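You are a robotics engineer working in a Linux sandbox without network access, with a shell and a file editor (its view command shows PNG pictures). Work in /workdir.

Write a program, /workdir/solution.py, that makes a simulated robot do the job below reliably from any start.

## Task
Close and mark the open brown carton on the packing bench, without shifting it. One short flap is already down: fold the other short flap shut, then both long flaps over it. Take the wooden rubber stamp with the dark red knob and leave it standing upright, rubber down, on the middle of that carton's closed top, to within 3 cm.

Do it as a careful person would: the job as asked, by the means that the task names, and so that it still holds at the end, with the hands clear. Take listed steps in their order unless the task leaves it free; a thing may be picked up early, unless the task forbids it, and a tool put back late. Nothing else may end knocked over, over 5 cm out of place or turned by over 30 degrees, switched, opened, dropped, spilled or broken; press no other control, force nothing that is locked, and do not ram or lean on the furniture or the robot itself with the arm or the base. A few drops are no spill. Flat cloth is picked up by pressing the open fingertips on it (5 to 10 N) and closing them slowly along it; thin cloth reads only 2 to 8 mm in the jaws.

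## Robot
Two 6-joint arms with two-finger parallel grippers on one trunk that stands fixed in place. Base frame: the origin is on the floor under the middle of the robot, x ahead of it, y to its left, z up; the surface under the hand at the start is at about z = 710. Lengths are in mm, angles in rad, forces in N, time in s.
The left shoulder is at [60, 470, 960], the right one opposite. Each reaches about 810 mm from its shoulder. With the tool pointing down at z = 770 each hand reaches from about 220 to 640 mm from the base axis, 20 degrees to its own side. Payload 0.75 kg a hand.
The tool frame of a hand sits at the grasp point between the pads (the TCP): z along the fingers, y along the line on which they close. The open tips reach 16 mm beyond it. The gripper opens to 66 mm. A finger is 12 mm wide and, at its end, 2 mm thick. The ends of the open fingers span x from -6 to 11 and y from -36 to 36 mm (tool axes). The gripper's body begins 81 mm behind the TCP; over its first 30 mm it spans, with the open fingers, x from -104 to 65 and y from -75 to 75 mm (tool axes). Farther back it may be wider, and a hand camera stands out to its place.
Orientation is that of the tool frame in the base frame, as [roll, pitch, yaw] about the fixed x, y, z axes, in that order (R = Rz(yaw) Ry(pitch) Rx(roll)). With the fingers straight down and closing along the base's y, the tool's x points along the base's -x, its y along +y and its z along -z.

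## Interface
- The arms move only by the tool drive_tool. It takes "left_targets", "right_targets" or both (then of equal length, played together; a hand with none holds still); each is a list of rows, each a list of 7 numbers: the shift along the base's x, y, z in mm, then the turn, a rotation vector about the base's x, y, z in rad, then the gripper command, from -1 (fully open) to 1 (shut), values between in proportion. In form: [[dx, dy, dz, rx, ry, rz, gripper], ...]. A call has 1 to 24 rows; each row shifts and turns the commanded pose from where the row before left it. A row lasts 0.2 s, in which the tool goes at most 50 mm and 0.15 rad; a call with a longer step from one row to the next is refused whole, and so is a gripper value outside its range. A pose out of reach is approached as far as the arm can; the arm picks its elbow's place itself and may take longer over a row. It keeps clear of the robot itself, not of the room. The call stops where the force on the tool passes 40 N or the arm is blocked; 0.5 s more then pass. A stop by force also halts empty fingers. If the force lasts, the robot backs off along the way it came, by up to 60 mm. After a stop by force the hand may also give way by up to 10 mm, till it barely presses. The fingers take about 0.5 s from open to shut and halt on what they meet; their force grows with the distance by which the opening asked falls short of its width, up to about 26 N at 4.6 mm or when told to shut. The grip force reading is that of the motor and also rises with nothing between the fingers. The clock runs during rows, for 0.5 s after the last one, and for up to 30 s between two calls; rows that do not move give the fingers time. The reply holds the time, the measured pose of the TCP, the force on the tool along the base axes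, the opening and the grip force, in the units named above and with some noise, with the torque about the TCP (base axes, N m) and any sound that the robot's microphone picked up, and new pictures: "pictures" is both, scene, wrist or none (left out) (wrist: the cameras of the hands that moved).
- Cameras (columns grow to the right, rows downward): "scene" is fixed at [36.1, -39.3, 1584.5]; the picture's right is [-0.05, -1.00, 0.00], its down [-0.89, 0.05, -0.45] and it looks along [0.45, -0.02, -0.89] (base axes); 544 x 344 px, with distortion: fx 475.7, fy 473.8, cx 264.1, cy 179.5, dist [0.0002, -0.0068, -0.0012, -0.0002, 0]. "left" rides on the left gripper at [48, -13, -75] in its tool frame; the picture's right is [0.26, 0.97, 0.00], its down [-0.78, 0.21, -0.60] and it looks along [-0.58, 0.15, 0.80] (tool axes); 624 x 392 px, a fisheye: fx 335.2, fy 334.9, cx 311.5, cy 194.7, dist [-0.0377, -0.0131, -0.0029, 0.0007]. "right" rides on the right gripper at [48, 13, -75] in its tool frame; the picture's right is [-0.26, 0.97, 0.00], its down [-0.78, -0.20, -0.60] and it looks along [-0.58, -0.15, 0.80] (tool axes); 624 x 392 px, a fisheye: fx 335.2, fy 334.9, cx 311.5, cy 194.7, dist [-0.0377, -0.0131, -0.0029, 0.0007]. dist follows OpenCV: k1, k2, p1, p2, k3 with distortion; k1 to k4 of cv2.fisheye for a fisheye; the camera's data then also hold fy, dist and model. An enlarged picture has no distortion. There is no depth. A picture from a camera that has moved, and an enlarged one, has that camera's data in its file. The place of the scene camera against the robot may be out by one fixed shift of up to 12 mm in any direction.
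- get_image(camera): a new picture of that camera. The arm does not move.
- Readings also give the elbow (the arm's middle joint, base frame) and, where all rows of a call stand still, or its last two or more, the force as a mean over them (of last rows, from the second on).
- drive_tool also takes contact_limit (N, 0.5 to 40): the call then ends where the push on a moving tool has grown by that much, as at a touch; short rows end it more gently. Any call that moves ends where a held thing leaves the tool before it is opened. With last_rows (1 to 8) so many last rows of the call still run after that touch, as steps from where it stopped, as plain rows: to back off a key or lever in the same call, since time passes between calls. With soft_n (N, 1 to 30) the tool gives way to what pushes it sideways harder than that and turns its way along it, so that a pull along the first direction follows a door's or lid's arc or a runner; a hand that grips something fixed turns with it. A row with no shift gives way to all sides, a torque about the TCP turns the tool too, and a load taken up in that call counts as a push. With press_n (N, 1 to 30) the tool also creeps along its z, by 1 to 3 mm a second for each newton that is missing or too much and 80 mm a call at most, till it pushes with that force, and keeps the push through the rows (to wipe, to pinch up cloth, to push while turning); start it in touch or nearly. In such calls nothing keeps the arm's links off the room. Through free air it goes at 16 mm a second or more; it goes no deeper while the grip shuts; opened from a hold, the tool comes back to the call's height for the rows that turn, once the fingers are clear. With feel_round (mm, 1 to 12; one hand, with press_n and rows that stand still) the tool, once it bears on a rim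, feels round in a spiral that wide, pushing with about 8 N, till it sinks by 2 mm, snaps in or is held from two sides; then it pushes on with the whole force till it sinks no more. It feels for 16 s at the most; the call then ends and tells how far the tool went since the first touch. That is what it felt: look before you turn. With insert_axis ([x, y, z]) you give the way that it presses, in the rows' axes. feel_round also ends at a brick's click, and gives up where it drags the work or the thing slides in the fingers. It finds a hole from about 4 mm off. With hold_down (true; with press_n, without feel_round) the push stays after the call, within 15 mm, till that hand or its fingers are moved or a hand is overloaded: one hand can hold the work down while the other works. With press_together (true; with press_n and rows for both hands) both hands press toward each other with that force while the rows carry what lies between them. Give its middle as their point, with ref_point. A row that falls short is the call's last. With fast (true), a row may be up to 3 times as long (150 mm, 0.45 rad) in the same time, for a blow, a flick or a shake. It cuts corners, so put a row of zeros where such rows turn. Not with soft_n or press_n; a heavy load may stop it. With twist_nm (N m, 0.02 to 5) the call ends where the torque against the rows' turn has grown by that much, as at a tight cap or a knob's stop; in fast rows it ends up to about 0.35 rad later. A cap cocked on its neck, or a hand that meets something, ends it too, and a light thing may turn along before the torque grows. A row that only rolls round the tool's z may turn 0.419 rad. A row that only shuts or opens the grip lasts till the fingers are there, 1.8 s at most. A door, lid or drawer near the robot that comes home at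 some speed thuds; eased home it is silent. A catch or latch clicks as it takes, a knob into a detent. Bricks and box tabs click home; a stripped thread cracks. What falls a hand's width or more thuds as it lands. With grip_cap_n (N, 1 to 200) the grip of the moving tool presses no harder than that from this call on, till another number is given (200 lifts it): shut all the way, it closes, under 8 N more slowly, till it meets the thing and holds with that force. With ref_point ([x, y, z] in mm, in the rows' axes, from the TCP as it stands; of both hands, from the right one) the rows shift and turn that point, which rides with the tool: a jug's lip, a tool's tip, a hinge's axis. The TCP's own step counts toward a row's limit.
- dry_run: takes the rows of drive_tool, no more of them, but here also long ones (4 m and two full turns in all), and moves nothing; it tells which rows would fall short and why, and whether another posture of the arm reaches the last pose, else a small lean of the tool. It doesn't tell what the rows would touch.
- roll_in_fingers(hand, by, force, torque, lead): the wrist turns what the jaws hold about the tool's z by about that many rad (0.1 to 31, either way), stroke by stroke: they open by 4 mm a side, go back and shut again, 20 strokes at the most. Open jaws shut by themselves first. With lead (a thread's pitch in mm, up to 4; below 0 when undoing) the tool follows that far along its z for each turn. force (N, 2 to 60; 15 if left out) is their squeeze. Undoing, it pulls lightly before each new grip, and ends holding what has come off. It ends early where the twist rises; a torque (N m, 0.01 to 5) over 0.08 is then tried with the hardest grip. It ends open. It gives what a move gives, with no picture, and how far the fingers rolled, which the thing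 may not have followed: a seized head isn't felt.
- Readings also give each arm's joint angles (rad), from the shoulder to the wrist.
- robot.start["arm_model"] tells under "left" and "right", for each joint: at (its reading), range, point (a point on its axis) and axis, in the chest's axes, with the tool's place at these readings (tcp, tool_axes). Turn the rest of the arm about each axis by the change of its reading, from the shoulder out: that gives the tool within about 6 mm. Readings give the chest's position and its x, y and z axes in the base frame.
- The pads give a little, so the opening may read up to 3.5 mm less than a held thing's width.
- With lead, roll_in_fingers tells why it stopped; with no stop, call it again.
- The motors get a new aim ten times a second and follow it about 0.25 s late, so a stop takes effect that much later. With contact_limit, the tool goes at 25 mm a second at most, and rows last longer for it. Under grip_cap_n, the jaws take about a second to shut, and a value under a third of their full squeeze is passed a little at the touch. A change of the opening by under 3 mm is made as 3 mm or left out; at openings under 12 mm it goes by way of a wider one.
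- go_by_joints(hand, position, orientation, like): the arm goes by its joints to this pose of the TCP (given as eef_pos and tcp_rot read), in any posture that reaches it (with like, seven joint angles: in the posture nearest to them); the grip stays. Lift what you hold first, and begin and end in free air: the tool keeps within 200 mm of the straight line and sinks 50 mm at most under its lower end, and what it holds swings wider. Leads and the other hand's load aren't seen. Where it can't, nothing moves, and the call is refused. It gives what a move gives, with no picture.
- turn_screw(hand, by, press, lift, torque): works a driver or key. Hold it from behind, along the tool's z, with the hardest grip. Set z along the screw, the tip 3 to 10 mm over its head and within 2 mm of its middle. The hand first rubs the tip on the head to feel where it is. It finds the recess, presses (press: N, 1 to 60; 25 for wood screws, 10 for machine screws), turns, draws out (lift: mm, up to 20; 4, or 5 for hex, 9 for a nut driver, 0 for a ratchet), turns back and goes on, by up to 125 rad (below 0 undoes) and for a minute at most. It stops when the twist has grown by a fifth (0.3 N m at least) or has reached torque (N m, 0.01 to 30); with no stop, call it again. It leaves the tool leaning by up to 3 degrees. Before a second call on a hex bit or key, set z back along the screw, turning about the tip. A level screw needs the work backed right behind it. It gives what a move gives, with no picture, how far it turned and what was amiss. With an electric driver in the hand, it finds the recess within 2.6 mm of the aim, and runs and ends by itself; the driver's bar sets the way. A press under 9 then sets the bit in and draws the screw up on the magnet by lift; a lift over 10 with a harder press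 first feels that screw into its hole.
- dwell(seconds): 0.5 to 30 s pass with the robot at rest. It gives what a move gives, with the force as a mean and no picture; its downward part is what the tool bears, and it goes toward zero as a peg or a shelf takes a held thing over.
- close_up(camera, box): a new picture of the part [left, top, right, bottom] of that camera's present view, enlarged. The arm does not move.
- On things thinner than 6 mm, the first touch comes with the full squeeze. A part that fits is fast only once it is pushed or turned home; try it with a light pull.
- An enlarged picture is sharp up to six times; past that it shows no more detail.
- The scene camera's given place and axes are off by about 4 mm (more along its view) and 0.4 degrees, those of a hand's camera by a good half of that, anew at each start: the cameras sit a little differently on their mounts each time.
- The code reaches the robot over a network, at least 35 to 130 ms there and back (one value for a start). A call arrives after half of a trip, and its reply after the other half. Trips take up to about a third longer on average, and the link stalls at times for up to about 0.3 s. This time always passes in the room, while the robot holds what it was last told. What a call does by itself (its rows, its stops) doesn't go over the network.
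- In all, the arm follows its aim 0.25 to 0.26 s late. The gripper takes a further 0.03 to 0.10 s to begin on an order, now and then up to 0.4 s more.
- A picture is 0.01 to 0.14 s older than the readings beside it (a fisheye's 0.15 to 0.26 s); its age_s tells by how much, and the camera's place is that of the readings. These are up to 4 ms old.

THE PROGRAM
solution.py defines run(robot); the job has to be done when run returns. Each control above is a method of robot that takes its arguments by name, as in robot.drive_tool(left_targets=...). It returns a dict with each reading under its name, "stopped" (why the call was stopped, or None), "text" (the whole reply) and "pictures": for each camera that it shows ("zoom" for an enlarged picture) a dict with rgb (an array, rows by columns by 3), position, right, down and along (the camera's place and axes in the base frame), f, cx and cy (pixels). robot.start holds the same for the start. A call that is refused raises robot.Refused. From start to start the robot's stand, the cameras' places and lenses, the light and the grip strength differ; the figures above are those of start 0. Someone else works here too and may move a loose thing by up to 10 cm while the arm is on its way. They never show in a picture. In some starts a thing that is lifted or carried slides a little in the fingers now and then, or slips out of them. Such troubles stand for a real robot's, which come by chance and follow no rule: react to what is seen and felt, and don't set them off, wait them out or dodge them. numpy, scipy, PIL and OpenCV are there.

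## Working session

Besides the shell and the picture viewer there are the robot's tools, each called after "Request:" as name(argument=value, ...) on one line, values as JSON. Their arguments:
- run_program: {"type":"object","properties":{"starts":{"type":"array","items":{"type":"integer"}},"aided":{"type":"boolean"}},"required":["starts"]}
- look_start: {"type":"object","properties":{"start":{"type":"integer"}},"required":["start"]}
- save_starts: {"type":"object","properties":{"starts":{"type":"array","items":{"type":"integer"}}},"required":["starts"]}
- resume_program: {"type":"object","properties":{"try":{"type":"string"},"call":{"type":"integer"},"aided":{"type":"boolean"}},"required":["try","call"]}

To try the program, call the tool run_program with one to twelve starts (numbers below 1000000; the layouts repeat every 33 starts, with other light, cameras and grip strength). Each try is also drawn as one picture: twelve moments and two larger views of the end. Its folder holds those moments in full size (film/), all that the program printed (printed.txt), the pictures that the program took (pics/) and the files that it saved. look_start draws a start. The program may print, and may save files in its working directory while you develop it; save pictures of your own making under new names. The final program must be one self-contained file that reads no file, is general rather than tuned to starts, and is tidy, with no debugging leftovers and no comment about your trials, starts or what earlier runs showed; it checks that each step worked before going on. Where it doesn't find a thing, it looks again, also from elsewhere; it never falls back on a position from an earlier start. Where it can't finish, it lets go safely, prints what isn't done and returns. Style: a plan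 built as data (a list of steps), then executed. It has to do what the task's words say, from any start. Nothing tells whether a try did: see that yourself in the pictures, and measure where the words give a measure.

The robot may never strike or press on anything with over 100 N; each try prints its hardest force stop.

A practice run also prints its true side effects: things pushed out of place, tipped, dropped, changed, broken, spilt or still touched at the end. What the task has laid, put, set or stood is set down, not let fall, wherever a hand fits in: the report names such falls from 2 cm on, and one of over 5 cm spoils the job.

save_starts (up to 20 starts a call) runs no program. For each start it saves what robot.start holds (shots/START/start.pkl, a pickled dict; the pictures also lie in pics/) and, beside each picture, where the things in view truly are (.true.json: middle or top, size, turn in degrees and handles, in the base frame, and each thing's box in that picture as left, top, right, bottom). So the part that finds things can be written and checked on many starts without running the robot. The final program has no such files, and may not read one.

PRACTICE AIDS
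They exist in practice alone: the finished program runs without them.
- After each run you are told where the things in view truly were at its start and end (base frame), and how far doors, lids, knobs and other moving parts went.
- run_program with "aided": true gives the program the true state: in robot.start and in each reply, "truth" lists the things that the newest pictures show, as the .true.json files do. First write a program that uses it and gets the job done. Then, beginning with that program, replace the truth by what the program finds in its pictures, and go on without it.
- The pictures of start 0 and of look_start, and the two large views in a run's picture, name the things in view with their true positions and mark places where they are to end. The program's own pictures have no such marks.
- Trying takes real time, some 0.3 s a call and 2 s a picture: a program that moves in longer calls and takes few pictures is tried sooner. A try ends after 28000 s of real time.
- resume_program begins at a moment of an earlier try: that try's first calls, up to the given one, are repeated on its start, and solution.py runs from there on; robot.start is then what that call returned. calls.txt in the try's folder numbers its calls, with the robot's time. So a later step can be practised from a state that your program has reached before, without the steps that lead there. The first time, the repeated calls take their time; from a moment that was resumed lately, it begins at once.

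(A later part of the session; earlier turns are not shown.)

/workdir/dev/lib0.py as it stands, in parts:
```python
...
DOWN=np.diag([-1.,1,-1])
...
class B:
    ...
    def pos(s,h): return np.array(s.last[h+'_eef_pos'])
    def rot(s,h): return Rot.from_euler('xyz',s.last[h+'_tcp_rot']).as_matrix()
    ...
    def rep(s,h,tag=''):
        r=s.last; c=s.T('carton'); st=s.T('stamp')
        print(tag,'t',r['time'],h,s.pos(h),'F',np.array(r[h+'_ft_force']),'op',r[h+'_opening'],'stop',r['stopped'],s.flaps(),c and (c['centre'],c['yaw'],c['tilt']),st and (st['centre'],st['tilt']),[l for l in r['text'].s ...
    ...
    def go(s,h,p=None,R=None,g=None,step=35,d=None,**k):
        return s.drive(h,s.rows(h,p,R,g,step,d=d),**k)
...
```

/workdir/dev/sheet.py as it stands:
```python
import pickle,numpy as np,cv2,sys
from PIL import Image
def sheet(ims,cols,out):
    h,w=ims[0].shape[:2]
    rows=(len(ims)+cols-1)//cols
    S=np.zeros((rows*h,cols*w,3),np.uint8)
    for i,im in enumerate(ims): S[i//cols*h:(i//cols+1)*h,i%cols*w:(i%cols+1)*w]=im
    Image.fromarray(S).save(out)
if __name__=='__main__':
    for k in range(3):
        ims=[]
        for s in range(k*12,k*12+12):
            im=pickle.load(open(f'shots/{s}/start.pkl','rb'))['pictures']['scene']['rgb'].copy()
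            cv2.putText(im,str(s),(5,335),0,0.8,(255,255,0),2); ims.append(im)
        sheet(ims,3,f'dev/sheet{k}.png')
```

Request:
run_program(starts=[0], aided=true)

```text
start 0: the program ran to its end; ended at 55 s after 46 calls; force stops 0; side effects: none; picture: runs/004_start0/film.png
truly, at the start (base frame, mm): packing carton right flap middle [420.0, -85.0, 866.0], turned to 5.0 degrees (shut -90.0, open 60.0); packing carton back flap middle [479.0, 0.0, 870.0], turned to 4.0 degrees (shut -90.0, open 60.0); packing carton front flap middle [360.0, 0.0, 870.0], turned to 6.0 degrees (shut -90.0, open 60.0); rubber stamp middle [364.0, -248.0, 761.0], turned -90.0 degrees; packing carton middle [420.0, 0.0, 773.0], turned -90.0 degrees; packing carton left flap middle [420.0, 53.0, 837.0], turned to -90.0 degrees (shut -90.0, open 60.0); jar candle middle [420.0, 0.0, 761.0], turned -90.0 degrees; ink pad middle [400.0, -248.0, 718.0], turned -90.0 degrees
truly, at the end (base frame, mm): packing carton right flap middle [421.0, -53.0, 837.0], turned to -90.0 degrees (shut -90.0, open 60.0); packing carton back flap middle [480.0, 1.0, 870.0], turned to 4.1 degrees (shut -90.0, open 60.0); packing carton front flap middle [361.0, 1.0, 870.0], turned to 6.1 degrees (shut -90.0, open 60.0); rubber stamp middle [364.0, -248.0, 761.0], turned -90.0 degrees; packing carton middle [421.0, 1.0, 773.0], turned -90.0 degrees; packing carton left flap middle [421.0, 54.0, 837.0], turned to -90.0 degrees (shut -90.0, open 60.0); jar candle middle [421.0, 1.0, 761.0], turned -90.0 degrees; ink pad middle [400.0, -248.0, 718.0], turned -90.0 degrees
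truly, parts that move: packing carton right flap turns from -90 (shut) to 60 (open) degrees: 5 at the start, -90 to 5 on the way, -90 at the end; packing carton back flap turns from -90 (shut) to 60 (open) degrees: 4 at the start, 4 to 4.1 on the way, 4.1 at the end; packing carton front flap turns from -90 (shut) to 60 (open) degrees: 6 at the start, 6 to 6.1 on the way, 6.1 at the end; packing carton left flap turns from -90 (shut) to 60 (open) degrees: -90 at the start, -90 to -90 on the way, -90 at the end
 op 0.0 stop None {'right': -90.0, 'back': 4.0, 'front': 6.1, 'left': -90.0} ([420.0, 0.0, 773.0], -90.0, 0) ([364.0, -248.0, 761.0], 0) []
down2 t 26.4 right [421.6 -39.  858.1] F [ 7.9  8.3 18.6] op 0.0 stop None {'right': -90.0, 'back': 4.0, 'front': 6.1, 'left': -90.0} ([421.0, 1.0, 773.0], -90.0, 0) ([364.0, -248.0, 761.0], 0) []
up t 27.4 right [421.7 -38.8 858.2] F [ 0.6  0.4 11.6] op 0.0 stop None {'right': -90.0, 'back': 4.0, 'front': 6.1, 'left': -90.0} ([421.0, 1.0, 773.0], -90.0, 0) ([364.0, -248.0, 761.0], 0) []
up t 28.2 right [421.6 -38.9 858.3] F [ -9.  -10.8   2. ] op 0.0 stop None {'right': -90.0, 'back': 4.0, 'front': 6.1, 'left': -90.0} ([421.0, 1.0, 773.0], -90.0, 0) ([364.0, -248.0, 761.0], 0) []
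up t 29.0 right [420.2 -41.1 858.7] F [-14.9 -17.9  -2.6] op 0.0 stop None {'right': -90.0, 'back': 4.1, 'front': 6.1, 'left': -90.0} ([421.0, 1.0, 773.0], -90.0, 0) ([364.0, -248.0, 761.0], 0) []
up t 29.9 right [419.9 -41.3 860.7] F [-13.4 -16.1  -2.3] op 0.0 stop None {'right': -90.0, 'back': 4.1, 'front': 6.1, 'left': -90.0} ([421.0, 1.0, 773.0], -90.0, 0) ([364.0, -248.0, 761.0], 0) []
up t 30.7 right [419.4 -42.  862.9] F [-10.7 -12.3  -3.9] op 0.0 stop None {'right': -90.0, 'back': 4.1, 'front': 6.1, 'left': -90.0} ([421.0, 1.0, 773.0], -90.0, 0) ([364.0, -248.0, 761.0], 0) []
up t 31.6 right [419.3 -41.9 866. ] F [ -9.8 -11.9  -3.6] op 0.0 stop None {'right': -90.0, 'back': 4.1, 'front': 6.1, 'left': -90.0} ([421.0, 1.0, 773.0], -90.0, 0) ([364.0, -248.0, 761.0], 0) []
up t 33.0 right [422.4 -39.  975.9] F [-16.7 -20.4  -6.9] op 0.0 stop None {'right': -90.0, 'back': 4.1, 'front': 6.1, 'left': -90.0} ([421.0, 1.0, 773.0], -90.0, 0) ([364.0, -248.0, 761.0], 0) []
wait t 38.6 right [422.3 -38.7 975.9] F [-11.1 -12.7  -3.5] op 0.0 stop None {'right': -90.0, 'back': 4.1, 'front': 6.1, 'left': -90.0} ([421.0, 1.0, 773.0], -90.0, 0) ([364.0, -248.0, 761.0], 0) []
wait t 44.2 right [422.2 -38.6 975.5] F [-8.1 -9.6 -2.2] op 0.0 stop None {'right': -90.0, 'back': 4.1, 'front': 6.1, 'left': -90.0} ([421.0, 1.0, 773.0], -90.0, 0) ([364.0, -248.0, 761.0], 0) []
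wait t 49.8 right [422.2 -38.5 975.1] F [-6.6 -7.7 -0.9] op 0.0 stop None {'right': -90.0, 'back': 4.1, 'front': 6.1, 'left': -90.0} ([421.0, 1.0, 773.0], -90.0, 0) ([364.0, -248.0, 761.0], 0) []
wait t 55.3 right [422.  -38.6 974.3] F [-4.5 -5.6 -0.6] op 0.0 stop None {'right': -90.0, 'back': 4.1, 'front': 6.1, 'left': -90.0} ([421.0, 1.0, 773.0], -90.0, 0) ([364.0, -248.0, 761.0], 0) []
```

```bash
cd /workdir; d=$(ls -d runs/* | tail -1); echo $d; cat $d/printed.txt
```

```text
runs/004_start0
 t 3.4 right [ 417.2 -134.6 1000.4] F [-12.8 -13.2  -3.8] op 0.0 stop None {'right': 5.0, 'back': 4.0, 'front': 6.0, 'left': -90.0} ([420.0, 0.0, 773.0], -90.0, 0) ([364.0, -248.0, 761.0], 0) []
 t 4.8 right [ 421.3 -126.7  900.1] F [1.9 2.2 5. ] op 0.0 stop None {'right': 5.0, 'back': 4.0, 'front': 6.0, 'left': -90.0} ([420.0, 0.0, 773.0], -90.0, 0) ([364.0, -248.0, 761.0], 0) []
push t 5.6 right [ 419.5 -124.   894.3] F [-12.3 -13.4  -0.9] op 0.0 stop None {'right': 5.0, 'back': 4.0, 'front': 6.0, 'left': -90.0} ([420.0, 0.0, 773.0], -90.0, 0) ([364.0, -248.0, 761.0], 0) []
push t 6.4 right [ 419.9 -118.4  894.8] F [-13.7 -14.   -2.9] op 0.0 stop None {'right': 5.0, 'back': 4.0, 'front': 6.0, 'left': -90.0} ([420.0, 0.0, 773.0], -90.0, 0) ([364.0, -248.0, 761.0], 0) []
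push t 7.2 right [ 419.8 -113.7  894.3] F [-13.  -13.7  -1.7] op 0.0 stop None {'right': 5.0, 'back': 4.0, 'front': 6.0, 'left': -90.0} ([420.0, 0.0, 773.0], -90.0, 0) ([364.0, -248.0, 761.0], 0) []
push t 8.0 right [ 419.8 -108.7  894.3] F [-13.1 -13.8  -1.8] op 0.0 stop None {'right': 5.0, 'back': 4.0, 'front': 6.0, 'left': -90.0} ([420.0, 0.0, 773.0], -90.0, 0) ([364.0, -248.0, 761.0], 0) []
push t 8.8 right [ 420.3 -103.6  894.6] F [-13.9 -14.4  -1.8] op 0.0 stop None {'right': 5.0, 'back': 4.0, 'front': 6.0, 'left': -90.0} ([420.0, 0.0, 773.0], -90.0, 0) ([364.0, -248.0, 761.0], 0) []
push t 9.7 right [420.2 -98.6 894.8] F [-13.4 -14.6  -1.7] op 0.0 stop None {'right': 4.3, 'back': 4.0, 'front': 6.0, 'left': -90.0} ([420.0, 0.0, 773.0], -90.0, 0) ([364.0, -248.0, 761.0], 0) []
push t 10.5 right [420.1 -94.4 894.6] F [-14.1 -14.4  -1.5] op 0.0 stop None {'right': -0.4, 'back': 4.0, 'front': 6.0, 'left': -90.0} ([420.0, 0.0, 773.0], -90.0, 0) ([364.0, -248.0, 761.0], 0) []
push t 11.3 right [421.  -88.9 894.5] F [-14.4 -16.3  -2.1] op 0.0 stop None {'right': -5.7, 'back': 4.0, 'front': 6.0, 'left': -90.0} ([420.0, 0.0, 773.0], -90.0, 0) ([364.0, -248.0, 761.0], 0) []
push t 12.1 right [420.8 -84.4 894.4] F [-13.3 -15.9  -2.1] op 0.0 stop None {'right': -10.5, 'back': 4.0, 'front': 6.0, 'left': -90.0} ([420.0, 0.0, 773.0], -90.0, 0) ([364.0, -248.0, 761.0], 0) []
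push t 12.9 right [420.6 -79.2 893.6] F [-14.1 -16.1  -2.4] op 0.0 stop None {'right': -15.6, 'back': 4.0, 'front': 6.0, 'left': -90.0} ([420.0, 0.0, 773.0], -90.0, 0) ([364.0, -248.0, 761.0], 0) []
push t 13.7 right [420.6 -73.8 894. ] F [-14.8 -16.5  -2.5] op 0.0 stop None {'right': -20.4, 'back': 4.0, 'front': 6.0, 'left': -90.0} ([420.0, 0.0, 773.0], -90.0, 0) ([364.0, -248.0, 761.0], 0) []
push t 14.5 right [420.6 -69.1 893.8] F [-14.5 -17.1  -3. ] op 0.0 stop None {'right': -25.7, 'back': 4.0, 'front': 6.0, 'left': -90.0} ([420.0, 0.0, 773.0], -90.0, 0) ([364.0, -248.0, 761.0], 0) []
push t 15.3 right [420.8 -63.9 893.8] F [-15.6 -17.4  -2.8] op 0.0 stop None {'right': -31.8, 'back': 4.0, 'front': 6.0, 'left': -90.0} ([420.0, 0.0, 773.0], -90.0, 0) ([364.0, -248.0, 761.0], 0) []
push t 16.1 right [420.7 -59.2 893.6] F [-15.6 -18.5  -2.1] op 0.0 stop None {'right': -37.2, 'back': 4.0, 'front': 6.0, 'left': -90.0} ([420.0, 0.0, 773.0], -90.0, 0) ([364.0, -248.0, 761.0], 0) []
down t 17.1 right [420.1 -56.9 888.7] F [-13.4 -16.9  -0.9] op 0.0 stop None {'right': -43.4, 'back': 4.0, 'front': 6.0, 'left': -90.0} ([420.0, 0.0, 773.0], -90.0, 0) ([364.0, -248.0, 761.0], 0) []
down t 17.9 right [420.  -53.9 883.7] F [-14.4 -17.4  -0.5] op 0.0 stop None {'right': -51.0, 'back': 4.0, 'front': 6.0, 'left': -90.0} ([420.0, 0.0, 773.0], -90.0, 0) ([364.0, -248.0, 761.0], 0) []
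down t 18.7 right [419.5 -51.2 879.1] F [-13.6 -16.6   0.4] op 0.0 stop None {'right': -58.8, 'back': 4.0, 'front': 6.0, 'left': -90.0} ([420.0, 0.0, 773.0], -90.0, 0) ([364.0, -248.0, 761.0], 0) []
down t 19.5 right [419.4 -48.  873.1] F [-12.8 -16.2   0.6] op 0.0 stop None {'right': -68.1, 'back': 4.0, 'front': 6.0, 'left': -90.0} ([420.0, 0.0, 773.0], -90.0, 0) ([364.0, -248.0, 761.0], 0) []
down t 20.3 right [419.7 -44.4 869. ] F [-14.5 -17.9   0.3] op 0.0 stop None {'right': -75.4, 'back': 4.0, 'front': 6.0, 'left': -90.0} ([420.0, 0.0, 773.0], -90.0, 0) ([364.0, -248.0, 761.0], 0) []
down t 21.1 right [419.3 -42.1 863.4] F [-14.4 -17.3  -0.1] op 0.0 stop None {'right': -83.1, 'back': 4.0, 'front': 6.0, 'left': -90.0} ([420.0, 0.0, 773.0], -90.0, 0) ([364.0, -248.0, 761.0], 0) []
down2 t 22.3 right [420.3 -41.1 860.5] F [ -9.2 -11.    1.9] op 0.0 stop None {'right': -87.2, 'back': 4.0, 'front': 6.0, 'left': -90.0} ([420.0, 0.0, 773.0], -90.0, 0) ([364.0, -248.0, 761.0], 0) []
down2 t 23.2 right [420.9 -40.  859.4] F [-1.4 -2.2  3.2] op 0.0 stop None {'right': -88.8, 'back': 4.0, 'front': 6.1, 'left': -90.0} ([420.0, 0.0, 773.0], -90.0, 0) ([364.0, -248.0, 761.0], 0) []
down2 t 24.0 right [421.2 -39.7 858.3] F [5.6 6.9 7.5] op 0.0 stop None {'right': -90.0, 'back': 4.0, 'front': 6.1, 'left': -90.0} ([420.0, 0.0, 773.0], -90.0, 0) ([364.0, -248.0, 761.0], 0) ['heard: thud']
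down2 t 24.8 right [421.4 -39.5 858.2] F [ 7.2  8.2 12.9] op 0.0 stop None {'right': -90.0, 'back': 4.0, 'front': 6.1, 'left': -90.0} ([420.0, 0.0, 773.0], -90.0, 0) ([364.0, -248.0, 761.0], 0) []
down2 t 25.6 right [421.6 -39.3 858.1] F [ 8.3  9.3 16.5] op 0.0 stop None {'right': -90.0, 'back': 4.0, 'front': 6.1, 'left': -90.0} ([420.0, 0.0, 773.0], -90.0, 0) ([364.0, -248.0, 761.0], 0) []
down2 t 26.4 right [421.6 -39.  858.1] F [ 7.9  8.3 18.6] op 0.0 stop None {'right': -90.0, 'back': 4.0, 'front': 6.1, 'left': -90.0} ([421.0, 1.0, 773.0], -90.0, 0) ([364.0, -248.0, 761.0], 0) []
up t 27.4 right [421.7 -38.8 858.2] F [ 0.6  0.4 11.6] op 0.0 stop None {'right': -90.0, 'back': 4.0, 'front': 6.1, 'left': -90.0} ([421.0, 1.0, 773.0], -90.0, 0) ([364.0, -248.0, 761.0], 0) []
up t 28.2 right [421.6 -38.9 858.3] F [ -9.  -10.8   2. ] op 0.0 stop None {'right': -90.0, 'back': 4.0, 'front': 6.1, 'left': -90.0} ([421.0, 1.0, 773.0], -90.0, 0) ([364.0, -248.0, 761.0], 0) []
up t 29.0 right [420.2 -41.1 858.7] F [-14.9 -17.9  -2.6] op 0.0 stop None {'right': -90.0, 'back': 4.1, 'front': 6.1, 'left': -90.0} ([421.0, 1.0, 773.0], -90.0, 0) ([364.0, -248.0, 761.0], 0) []
up t 29.9 right [419.9 -41.3 860.7] F [-13.4 -16.1  -2.3] op 0.0 stop None {'right': -90.0, 'back': 4.1, 'front': 6.1, 'left': -90.0} ([421.0, 1.0, 773.0], -90.0, 0) ([364.0, -248.0, 761.0], 0) []
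up t 30.7 right [419.4 -42.  862.9] F [-10.7 -12.3  -3.9] op 0.0 stop None {'right': -90.0, 'back': 4.1, 'front': 6.1, 'left': -90.0} ([421.0, 1.0, 773.0], -90.0, 0) ([364.0, -248.0, 761.0], 0) []
up t 31.6 right [419.3 -41.9 866. ] F [ -9.8 -11.9  -3.6] op 0.0 stop None {'right': -90.0, 'back': 4.1, 'front': 6.1, 'left': -90.0} ([421.0, 1.0, 773.0], -90.0, 0) ([364.0, -248.0, 761.0], 0) []
up t 33.0 right [422.4 -39.  975.9] F [-16.7 -20.4  -6.9] op 0.0 stop None {'right': -90.0, 'back': 4.1, 'front': 6.1, 'left': -90.0} ([421.0, 1.0, 773.0], -90.0, 0) ([364.0, -248.0, 761.0], 0) []
wait t 38.6 right [422.3 -38.7 975.9] F [-11.1 -12.7  -3.5] op 0.0 stop None {'right': -90.0, 'back': 4.1, 'front': 6.1, 'left': -90.0} ([421.0, 1.0, 773.0], -90.0, 0) ([364.0, -248.0, 761.0], 0) []
wait t 44.2 right [422.2 -38.6 975.5] F [-8.1 -9.6 -2.2] op 0.0 stop None {'right': -90.0, 'back': 4.1, 'front': 6.1, 'left': -90.0} ([421.0, 1.0, 773.0], -90.0, 0) ([364.0, -248.0, 761.0], 0) []
wait t 49.8 right [422.2 -38.5 975.1] F [-6.6 -7.7 -0.9] op 0.0 stop None {'right': -90.0, 'back': 4.1, 'front': 6.1, 'left': -90.0} ([421.0, 1.0, 773.0], -90.0, 0) ([364.0, -248.0, 761.0], 0) []
wait t 55.3 right [422.  -38.6 974.3] F [-4.5 -5.6 -0.6] op 0.0 stop None {'right': -90.0, 'back': 4.1, 'front': 6.1, 'left': -90.0} ([421.0, 1.0, 773.0], -90.0, 0) ([364.0, -248.0, 761.0], 0) []
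```

View /workdir/runs/004_start0/film.png

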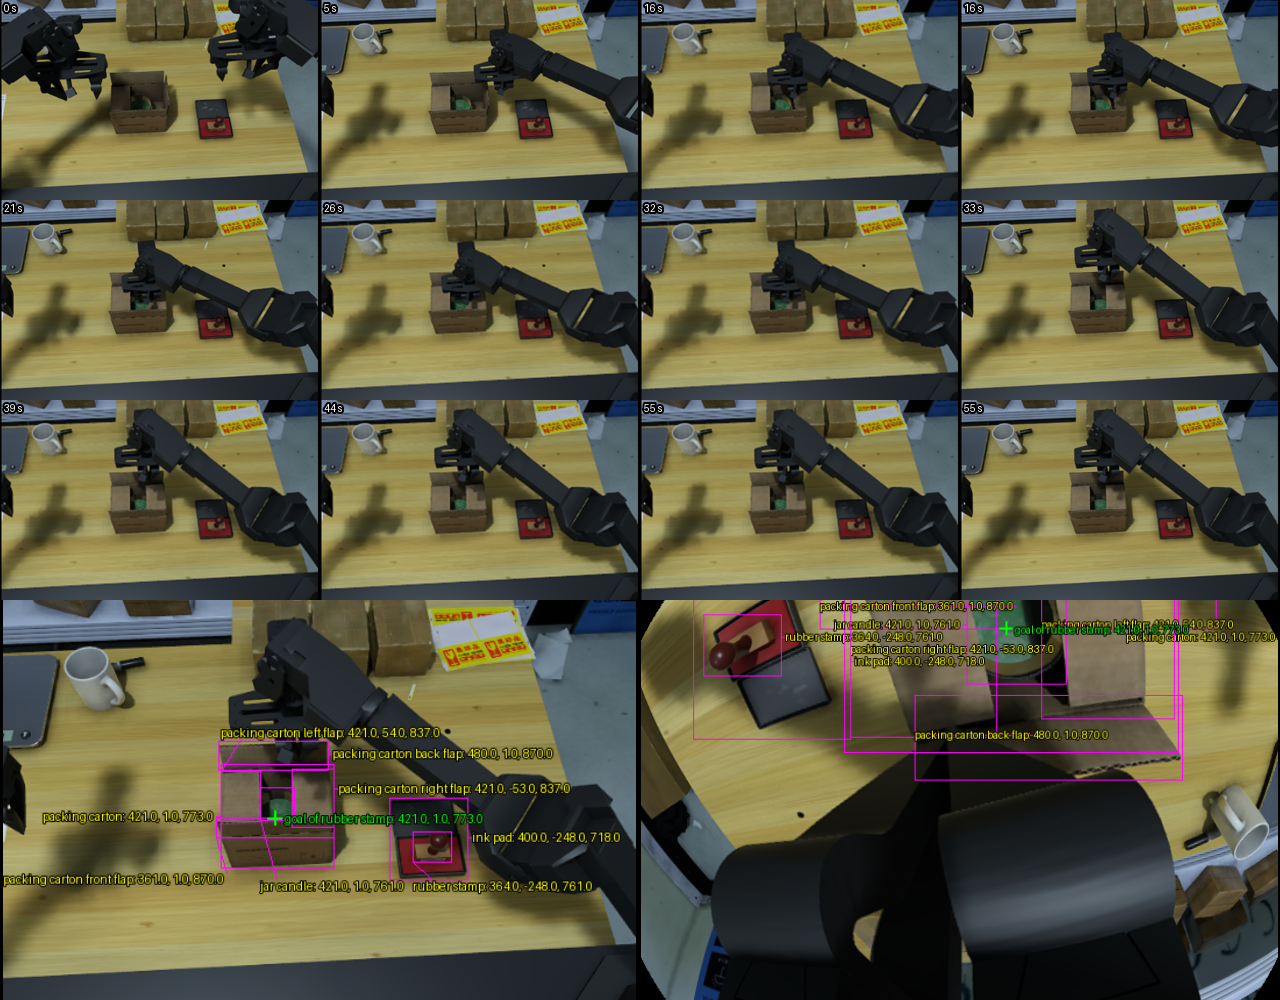

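```bash
cd /workdir; ls runs/004_start0/pics/*.png; python3 - <<'E'
import sys; sys.path.insert(0,'dev')
from sheet import *
import glob
f=sorted(glob.glob('runs/004_start0/pics/*right.png'))[1:]
sheet([np.array(Image.open(x).convert('RGB')) for x in f],2,'dev/v.png')
E
```

```text
runs/004_start0/pics/000_left.png
runs/004_start0/pics/000_right.png
runs/004_start0/pics/000_scene.png
runs/004_start0/pics/003_right.png
runs/004_start0/pics/003_scene.png
runs/004_start0/pics/020_scene.png
runs/004_start0/pics/021_right.png
runs/004_start0/pics/028_scene.png
runs/004_start0/pics/029_right.png
runs/004_start0/pics/037_scene.png
runs/004_start0/pics/038_right.png
runs/004_start0/pics/046_right.png
runs/004_start0/pics/046_scene.png
```

View /workdir/dev/v.png

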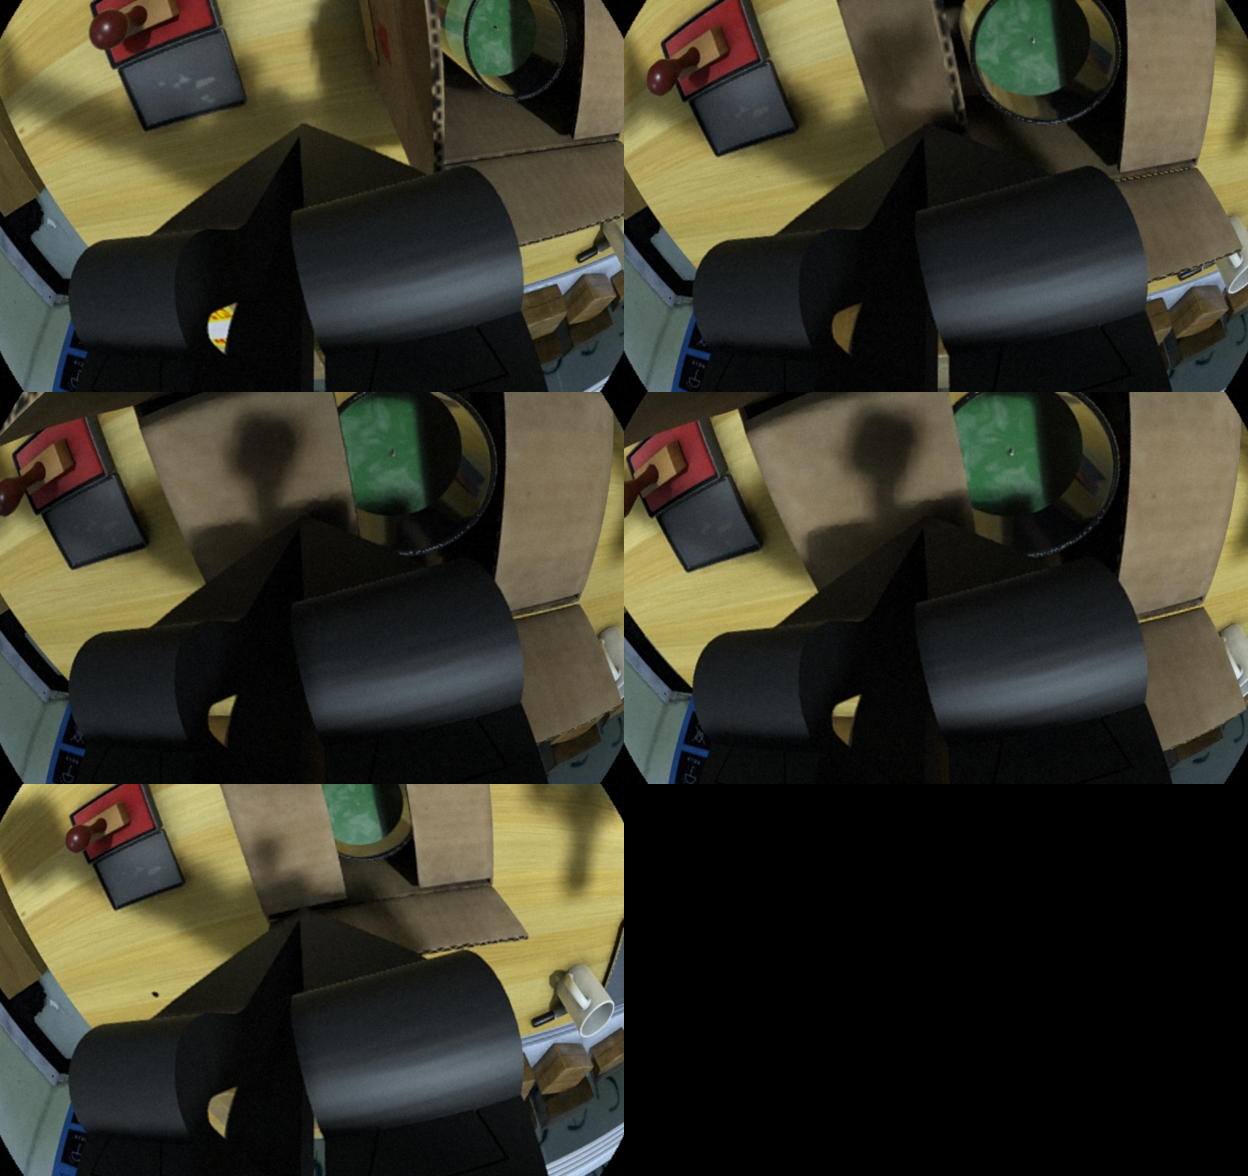

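```bash
cd /workdir; cat dev/lib0.py - > solution.py <<'E'
def proj(p,P):
    d=np.array(P)-p['position']; z=d@p['along']
    return np.array([p['cx']+p['f']*(d@p['right'])/z,p['cy']+p['f']*(d@p['down'])/z])
def run(robot):
    b=B(robot); sc=robot.start['pictures']['scene']
    b.go('left',[250,400,1050],DOWN)
    h='right'; out=[]
    P=np.array([330,0,1050.])
    v=P-sc['position']; v/=np.linalg.norm(v)
    z=np.array([0,1.,0]); z-=v*(z@v); z/=np.linalg.norm(z)
    w=np.cross(v,z)
    for name,x,g in [('cam_up',-v,1),('cam_side',w,1),('cam_side_open',w,-1),('cam_up_open',-v,-1)]:
        R=np.c_[x,np.cross(z,x),z]
        b.go(h,P+z*70,R,g); b.go(h,P+z*70,R,g); b.rep(h)
        u=proj(sc,P)
        r=robot.close_up(camera='scene',box=[int(u[0]-110),int(u[1]-110),int(u[0]+150),int(u[1]+110)])
        out.append((name,b.pos(h),b.rot(h),r['pictures']['zoom']))
    pickle.dump(out,open('grip.pkl','wb'))
E
```

```text
(no output)
```

Request:
run_program(starts=[33], aided=true)

```text
start 33: the program ran to its end; ended at 18 s after 13 calls; force stops 0; side effects: none; picture: runs/005_start33/film.png
truly, at the start (base frame, mm): packing carton right flap middle [420.0, -84.0, 866.0], turned to 5.0 degrees (shut -90.0, open 60.0); packing carton back flap middle [479.0, 0.0, 870.0], turned to 4.0 degrees (shut -90.0, open 60.0); packing carton front flap middle [360.0, 0.0, 870.0], turned to 6.0 degrees (shut -90.0, open 60.0); rubber stamp middle [364.0, -248.0, 761.0], turned -90.0 degrees; packing carton middle [420.0, 0.0, 773.0], turned -90.0 degrees; packing carton left flap middle [420.0, 53.0, 837.0], turned to -90.0 degrees (shut -90.0, open 60.0); ink pad middle [400.0, -248.0, 718.0], turned -90.0 degrees; jar candle middle [420.0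, 0.0, 761.0], turned -90.0 degrees
truly, at the end (base frame, mm): packing carton right flap middle [420.0, -84.0, 866.0], turned to 5.0 degrees (shut -90.0, open 60.0); packing carton back flap middle [479.0, 0.0, 870.0], turned to 4.0 degrees (shut -90.0, open 60.0); packing carton front flap middle [360.0, 0.0, 870.0], turned to 6.0 degrees (shut -90.0, open 60.0); rubber stamp middle [364.0, -248.0, 761.0], turned -90.0 degrees; packing carton middle [420.0, 0.0, 773.0], turned -90.0 degrees; packing carton left flap middle [420.0, 53.0, 837.0], turned to -90.0 degrees (shut -90.0, open 60.0); jar candle middle [420.0, 0.0, 761.0], turned -90.0 degrees; dispatch card middle [480.0, 550.0, 710.0], turned -87.0 degrees
truly, parts that move: packing carton right flap turns from -90 (shut) to 60 (open) degrees: 5 at the start, 5 to 5 on the way, 5 at the end; packing carton back flap turns from -90 (shut) to 60 (open) degrees: 4 at the start, 4 to 4 on the way, 4 at the end; packing carton front flap turns from -90 (shut) to 60 (open) degrees: 6 at the start, 6 to 6 on the way, 6 at the end; packing carton left flap turns from -90 (shut) to 60 (open) degrees: -90 at the start, -90 to -90 on the way, -90 at the end
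 t 6.9 right [ 327.4   70.  1050.1] F [-7.9 -9.5  3. ] op 0.0 stop None {'right': 5.0, 'back': 4.0, 'front': 6.0, 'left': -90.0} ([420.0, 0.0, 773.0], -90.0, 0) ([364.0, -248.0, 761.0], 0) []
 t 11.2 right [ 326.7   70.4 1049.1] F [-2.9 -2.5 -1.5] op 0.0 stop None {'right': 5.0, 'back': 4.0, 'front': 6.0, 'left': -90.0} ([420.0, 0.0, 773.0], -90.0, 0) ([364.0, -248.0, 761.0], 0) []
 t 13.3 right [ 329.5   69.8 1054.9] F [-0.5 -1.6 -2.4] op 66.0 stop None {'right': 5.0, 'back': 4.0, 'front': 6.0, 'left': -90.0} ([420.0, 0.0, 773.0], -90.0, 0) ([364.0, -248.0, 761.0], 0) []
 t 17.6 right [ 331.7   70.4 1058.4] F [6.5 5.1 0.2] op 66.0 stop None {'right': 5.0, 'back': 4.0, 'front': 6.0, 'left': -90.0} ([420.0, 0.0, 773.0], -90.0, 0) ([364.0, -248.0, 761.0], 0) []
```

```bash
cd /workdir; d=$(ls -d runs/* | tail -1); echo $d; ls $d; python3 - $d <<'E'
import sys; sys.path.insert(0,'dev')
from sheet import *
import glob
out=pickle.load(open(glob.glob(sys.argv[1]+'/**/grip.pkl',recursive=True)[0],'rb'))
ims=[]
for name,p,R,pic in out:
    # resample on the tool plane facing the camera, 3 px/mm
    a=R[:,1] if 'up' in name else R[:,0]
    zs=np.arange(-240,30,1/3); xs=np.arange(-120,120,1/3)
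    Z,X=np.meshgrid(zs,xs)
    P=p+Z[...,None]*R[:,2]+X[...,None]*a
    d=P-pic['position']; zz=d@pic['along']
    u=pic['cx']+pic['f']*(d@pic['right'])/zz; v=pic['cy']+pic['f']*(d@pic['down'])/zz
    im=cv2.remap(pic['rgb'],u.astype('f4'),v.astype('f4'),cv2.INTER_CUBIC)
    im=(255*(im/255.)**0.55).astype('u1')
    for z in range(-240,30,20):
        cv2.line(im,(int((z+240)*3),0),(int((z+240)*3),719),(0,120,255),1); cv2.putText(im,str(z),(int((z+240)*3)+2,12),0,0.4,(255,0,0))
    for x in range(-120,120,20):
        cv2.line(im,(0,int((x+120)*3)),(809,int((x+120)*3)),(0,120,255),1); cv2.putText(im,str(x),(2,int((x+120)*3)-2),0,0.4,(255,0,0))
    ims.append(im)
sheet(ims,2,'dev/v.png')
E
```

```text
runs/005_start33
calls.txt
film
film.png
grip.pkl
pics
printed.txt
solution.py
```

View /workdir/dev/v.png

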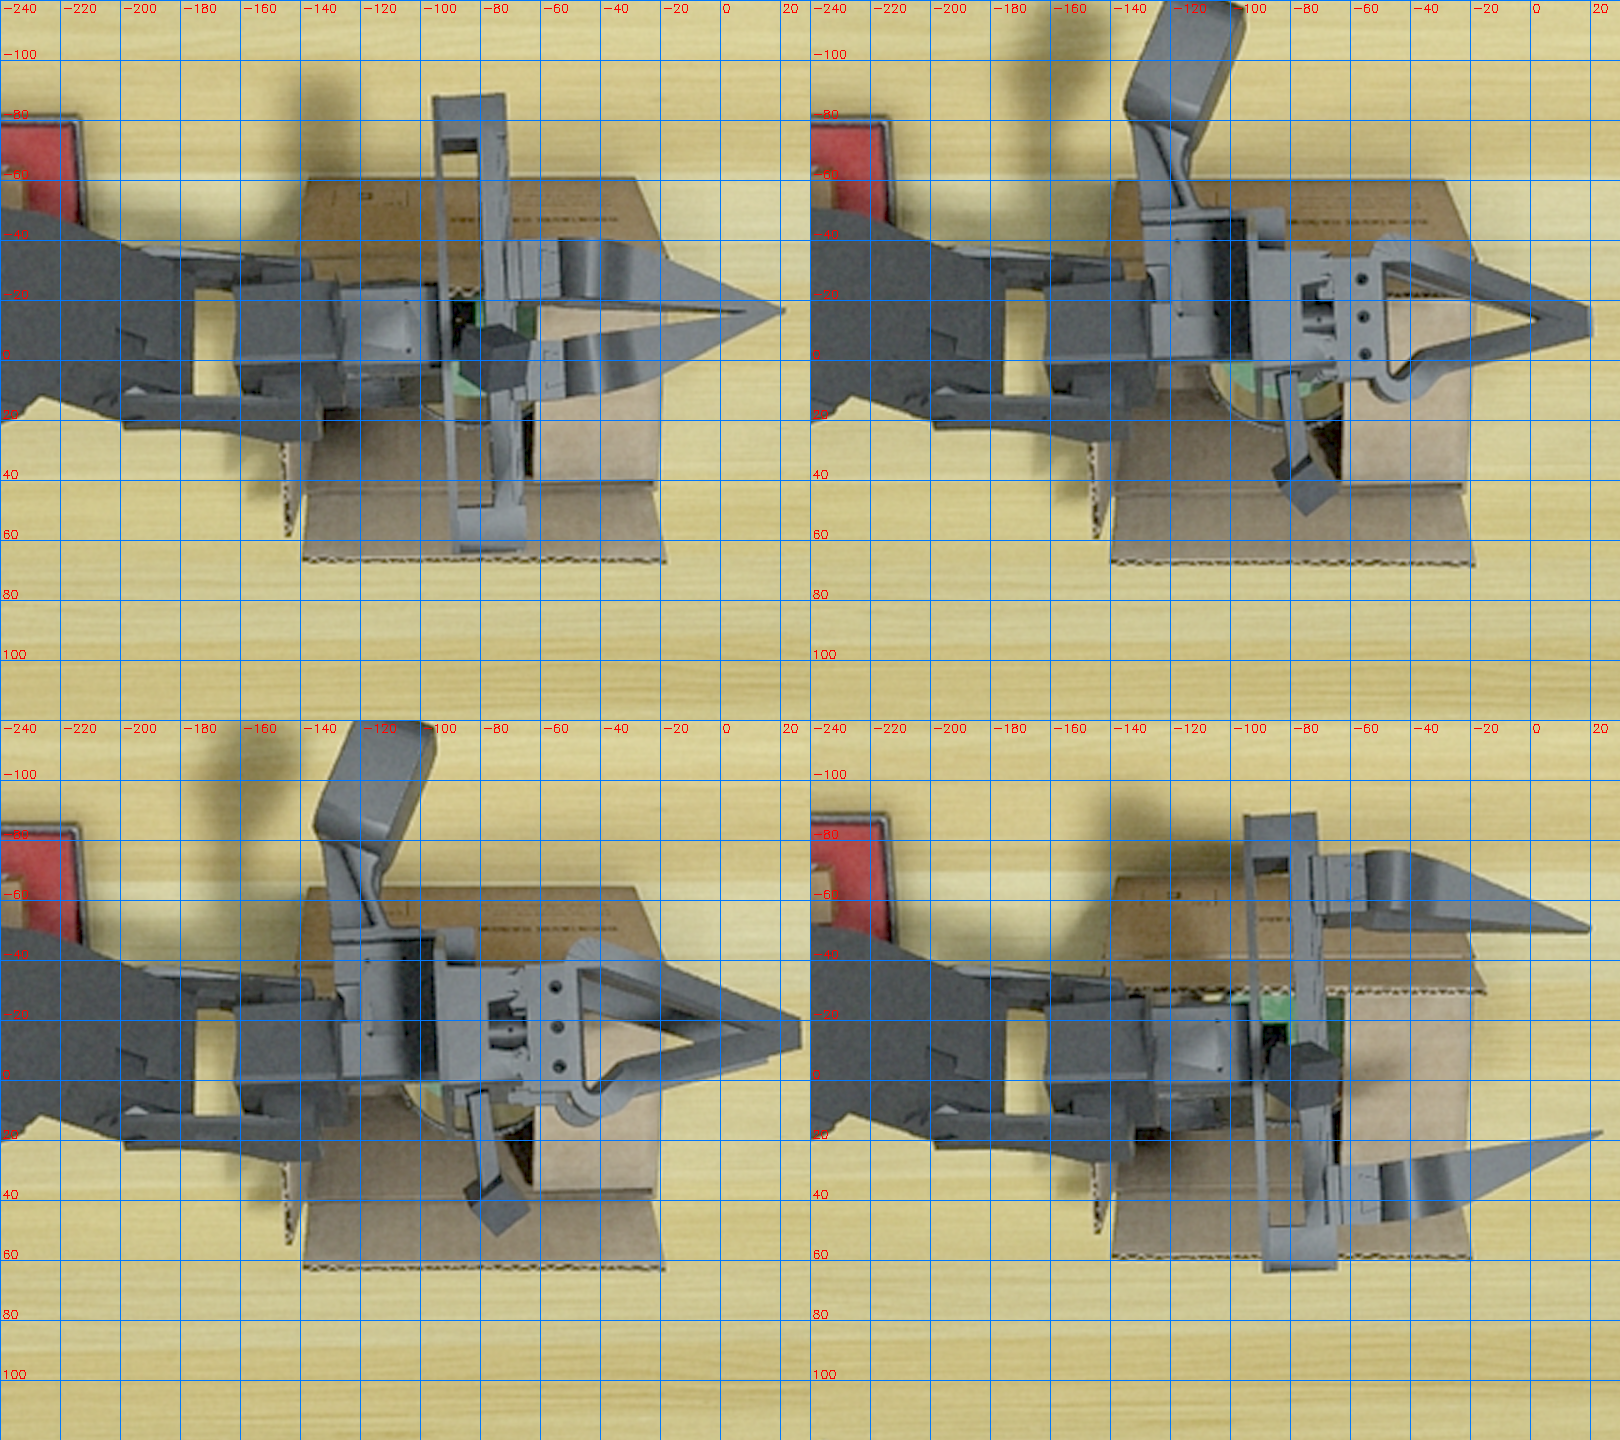

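```bash
cd /workdir; cat > dev/lib1.py <<'E'
import numpy as np, pickle
from scipy.spatial.transform import Rotation as Rot
np.set_printoptions(precision=1,suppress=True,linewidth=200)
DOWN=np.diag([-1.,1,-1]); Z=np.array([0,0,1.])
SH={'left':np.array([60,470,960.]),'right':np.array([60,-470,960.])}
def rz(d): return Rot.from_euler('z',d,degrees=True).as_matrix()
def ry(d): return Rot.from_euler('y',d,degrees=True).as_matrix()
def rx(d): return Rot.from_euler('x',d,degrees=True).as_matrix()
def tool(yaw,tilt,az=None):
    az=yaw if az is None else az
    return rz(az)@ry(-tilt)@rz(yaw-az)@DOWN
def reach(h,p,R): return np.linalg.norm(np.array(p)-200*R[:,2]-SH[h])
class B:
    def __init__(s,robot):
        s.r=robot; s.last=robot.start; s.g={'left':-1,'right':-1}; s.truth={}; s.log=[]; s.take(robot.start)
        s.cmd={h:(s.pos(h),s.rot(h)) for h in SH}
    def pos(s,h): return np.array(s.last[h+'_eef_pos'])
    def rot(s,h): return Rot.from_euler('xyz',s.last[h+'_tcp_rot']).as_matrix()
    def T(s,n):
        for k,t in s.truth.items():
            if k.endswith(n): return t
    def flaps(s):
        return {k.split()[2][0]:t['now'] for k,t in s.truth.items() if 'flap' in k}
    def take(s,r):
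        if 'left_eef_pos' in r: s.last=r
        for t in r.get('truth') or []: s.truth[t['name']]=t
        if r.get('pictures'):
            s.log.append(dict(pics=r['pictures'],truth=dict(s.truth),read={k:v for k,v in s.last.items() if k not in('pictures','truth','text')},tag=getattr(s,'tag','')))
        return r
    def rep(s,h,tag=''):
        r=s.last; c=s.T('carton'); st=s.T('stamp')
        print(tag,'t',r['time'],h[0],s.pos(h),'e',s.pos(h)-s.cmd[h][0],'F',np.array(r[h+'_ft_force']),'op',r[h+'_opening'],r['stopped'] or '',*['%s%.1f'%x for x in sorted(s.flaps().items())],c and (c['centre'][:2],c['yaw']),st and (st['centre'],st['yaw'],st['tilt']),*[l for l in r['text'].split('\n') if 'sound' in l or 'hear' in l])
    def path(s,h,pts,R=None,g=None,step=35,rstep=0.12,wait=0,**k):
        p0,R0=s.cmd[h]; rows=[]
        if g is not None: s.g[h]=g
        for i,p in enumerate(pts):
            d=np.array(p,float)-p0
            w=np.zeros(3) if (R is None or i) else Rot.from_matrix(R@R0.T).as_rotvec()
            n=int(max(1,np.ceil(np.linalg.norm(d)/step),np.ceil(np.linalg.norm(w)/rstep)))
            rows+=[list(d/n)+list(w/n)+[s.g[h]]]*n; p0=np.array(p,float)
        rows+=[[0]*6+[s.g[h]]]*wait
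        s.cmd[h]=(p0,R0 if R is None else R)
        return s.drive(h,rows,**k)
    def drive(s,h,rows,**k):
        rows=[[float(x) for x in r] for r in rows]
        pics=k.pop('pictures','none')
        for i in range(0,len(rows),24):
            r=s.take(s.r.drive_tool(**{h+'_targets':rows[i:i+24]},pictures=pics if i+24>=len(rows) else 'none',**k))
            if r['stopped']:
                s.cmd[h]=(s.pos(h),s.rot(h)); break
        return r
    def go(s,h,p,R=None,g=None,**k): return s.path(h,[p],R,g,**k)
    def by(s,h,d,**k): return s.go(h,s.cmd[h][0]+np.array(d,float),**k)
    def pic(s,c): return s.take(s.r.get_image(camera=c))['pictures'][c]
    def zoom(s,c,box): return s.take(s.r.close_up(camera=c,box=[int(x) for x in box]))['pictures']['zoom']
    def dwell(s,t): return s.take(s.r.dwell(seconds=t))
    def save(s): pickle.dump(s.log,open('log.pkl','wb'))
PARK={'left':[250,350,1030],'right':[250,-400,1030]}
def azim(h,p): d=np.array(p)-SH[h]; return np.degrees(np.arctan2(d[1],d[0]))
def lean(h,pts,yaw,az,lim=565):
    for t in range(0,60,2):
        R=tool(yaw,t,az)
        if all(reach(h,p-16*R[:,2],R)<lim for p in pts): break
    return R,t
def fold(b,h,name):
    f=b.T(name+' flap'); c=np.array(b.T('carton')['centre']); H=np.array(f['pivot'])
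    n=H-c; n[2]=0; n/=np.linalg.norm(n)
    if name!='right': H=H+np.array([0,15 if h=='left' else -15,0])
    r=41
    pts=[H+35*n+r*Z]+[H+r*(np.sin(a)*n+np.cos(a)*Z)+2*Z*(a<0) for a in np.radians(np.arange(0,-81,-10))]
    az=azim(h,H)
    if name=='right': yaw=az=80
    else: yaw=0; az=-75 if h=='left' else 75
    R,t=lean(h,pts,yaw,az); print(name,h,'tilt',t)
    tcp=[p-16*R[:,2] for p in pts]
    up=tcp[0].copy(); up[2]=960
    b.go(h,up,R,1); b.go(h,tcp[0],step=20); b.rep(h,'at')
    b.path(h,tcp[1:6],step=8); b.rep(h,'half')
    b.path(h,tcp[6:],step=8); b.rep(h,'arc')
    for i in range(10):
        z=b.pos(h)[2]; b.by(h,[0,0,-3]); b.rep(h,'press')
        if z-b.pos(h)[2]<0.7 and i: break
    p=b.cmd[h][0].copy(); p[2]=960
    b.go(h,p,step=20); b.rep(h,'up')
E
cat dev/lib1.py - > solution.py <<'E'
def run(robot):
    b=B(robot)
    for h in SH: b.go(h,PARK[h],DOWN)
    b.pic('scene'); b.rep('right')
    fold(b,'right','right'); b.go('right',PARK['right'],DOWN)
    fold(b,'left','front'); fold(b,'left','back'); b.go('left',PARK['left'],DOWN); b.pic('scene')
    h='right'; c=np.array(b.T('carton')['centre']); goal=np.array([c[0],c[1],844+60.5])
    yaw=azim(h,goal); R,t=lean(h,[goal+16*Z*0,goal+25*Z],yaw,yaw,555); print('carry tilt',t)
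    for attempt in range(3):
        st=np.array(b.T('stamp')['centre']); k=st+23*Z
        b.go(h,k-R[:,2]*70+Z*60,R,-1); b.rep(h,'above')
        b.go(h,k-R[:,2]*60,pictures='wrist',wait=2); b.rep(h,'near')
        if np.linalg.norm(st-b.T('stamp')['centre'])<3: break
    b.go(h,k,step=15); b.by(h,k-b.pos(h),pictures='wrist',wait=2); b.rep(h,'at')
    b.by(h,[0,0,0],g=1,wait=3,pictures='wrist'); b.rep(h,'shut')
    for i in range(4): b.by(h,[0,0,(goal[2]+25-k[2])/4],step=15); b.rep(h,'lift')
    p=b.cmd[h][0]
    for i in range(4): b.by(h,(goal+25*Z-p)/4,step=20); b.rep(h,'carry')
    b.pic('right'); b.pic('scene')
    b.by(h,[0,0,-15]); b.rep(h,'down')
    for i in range(12):
        z=b.pos(h)[2]; b.by(h,[0,0,-3]); b.rep(h,'press')
        if z-b.pos(h)[2]<0.7 and i: break
    b.by(h,[0,0,0],g=-1,wait=3,pictures='wrist'); b.rep(h,'open')
    b.by(h,-R[:,2]*60,step=15,pictures='wrist'); b.rep(h,'back')
    b.path(h,[b.cmd[h][0]+40*Z]); b.go(h,PARK[h],DOWN,pictures='scene'); b.rep(h,'end')
    b.save()
E
```

```text
(no output)
```

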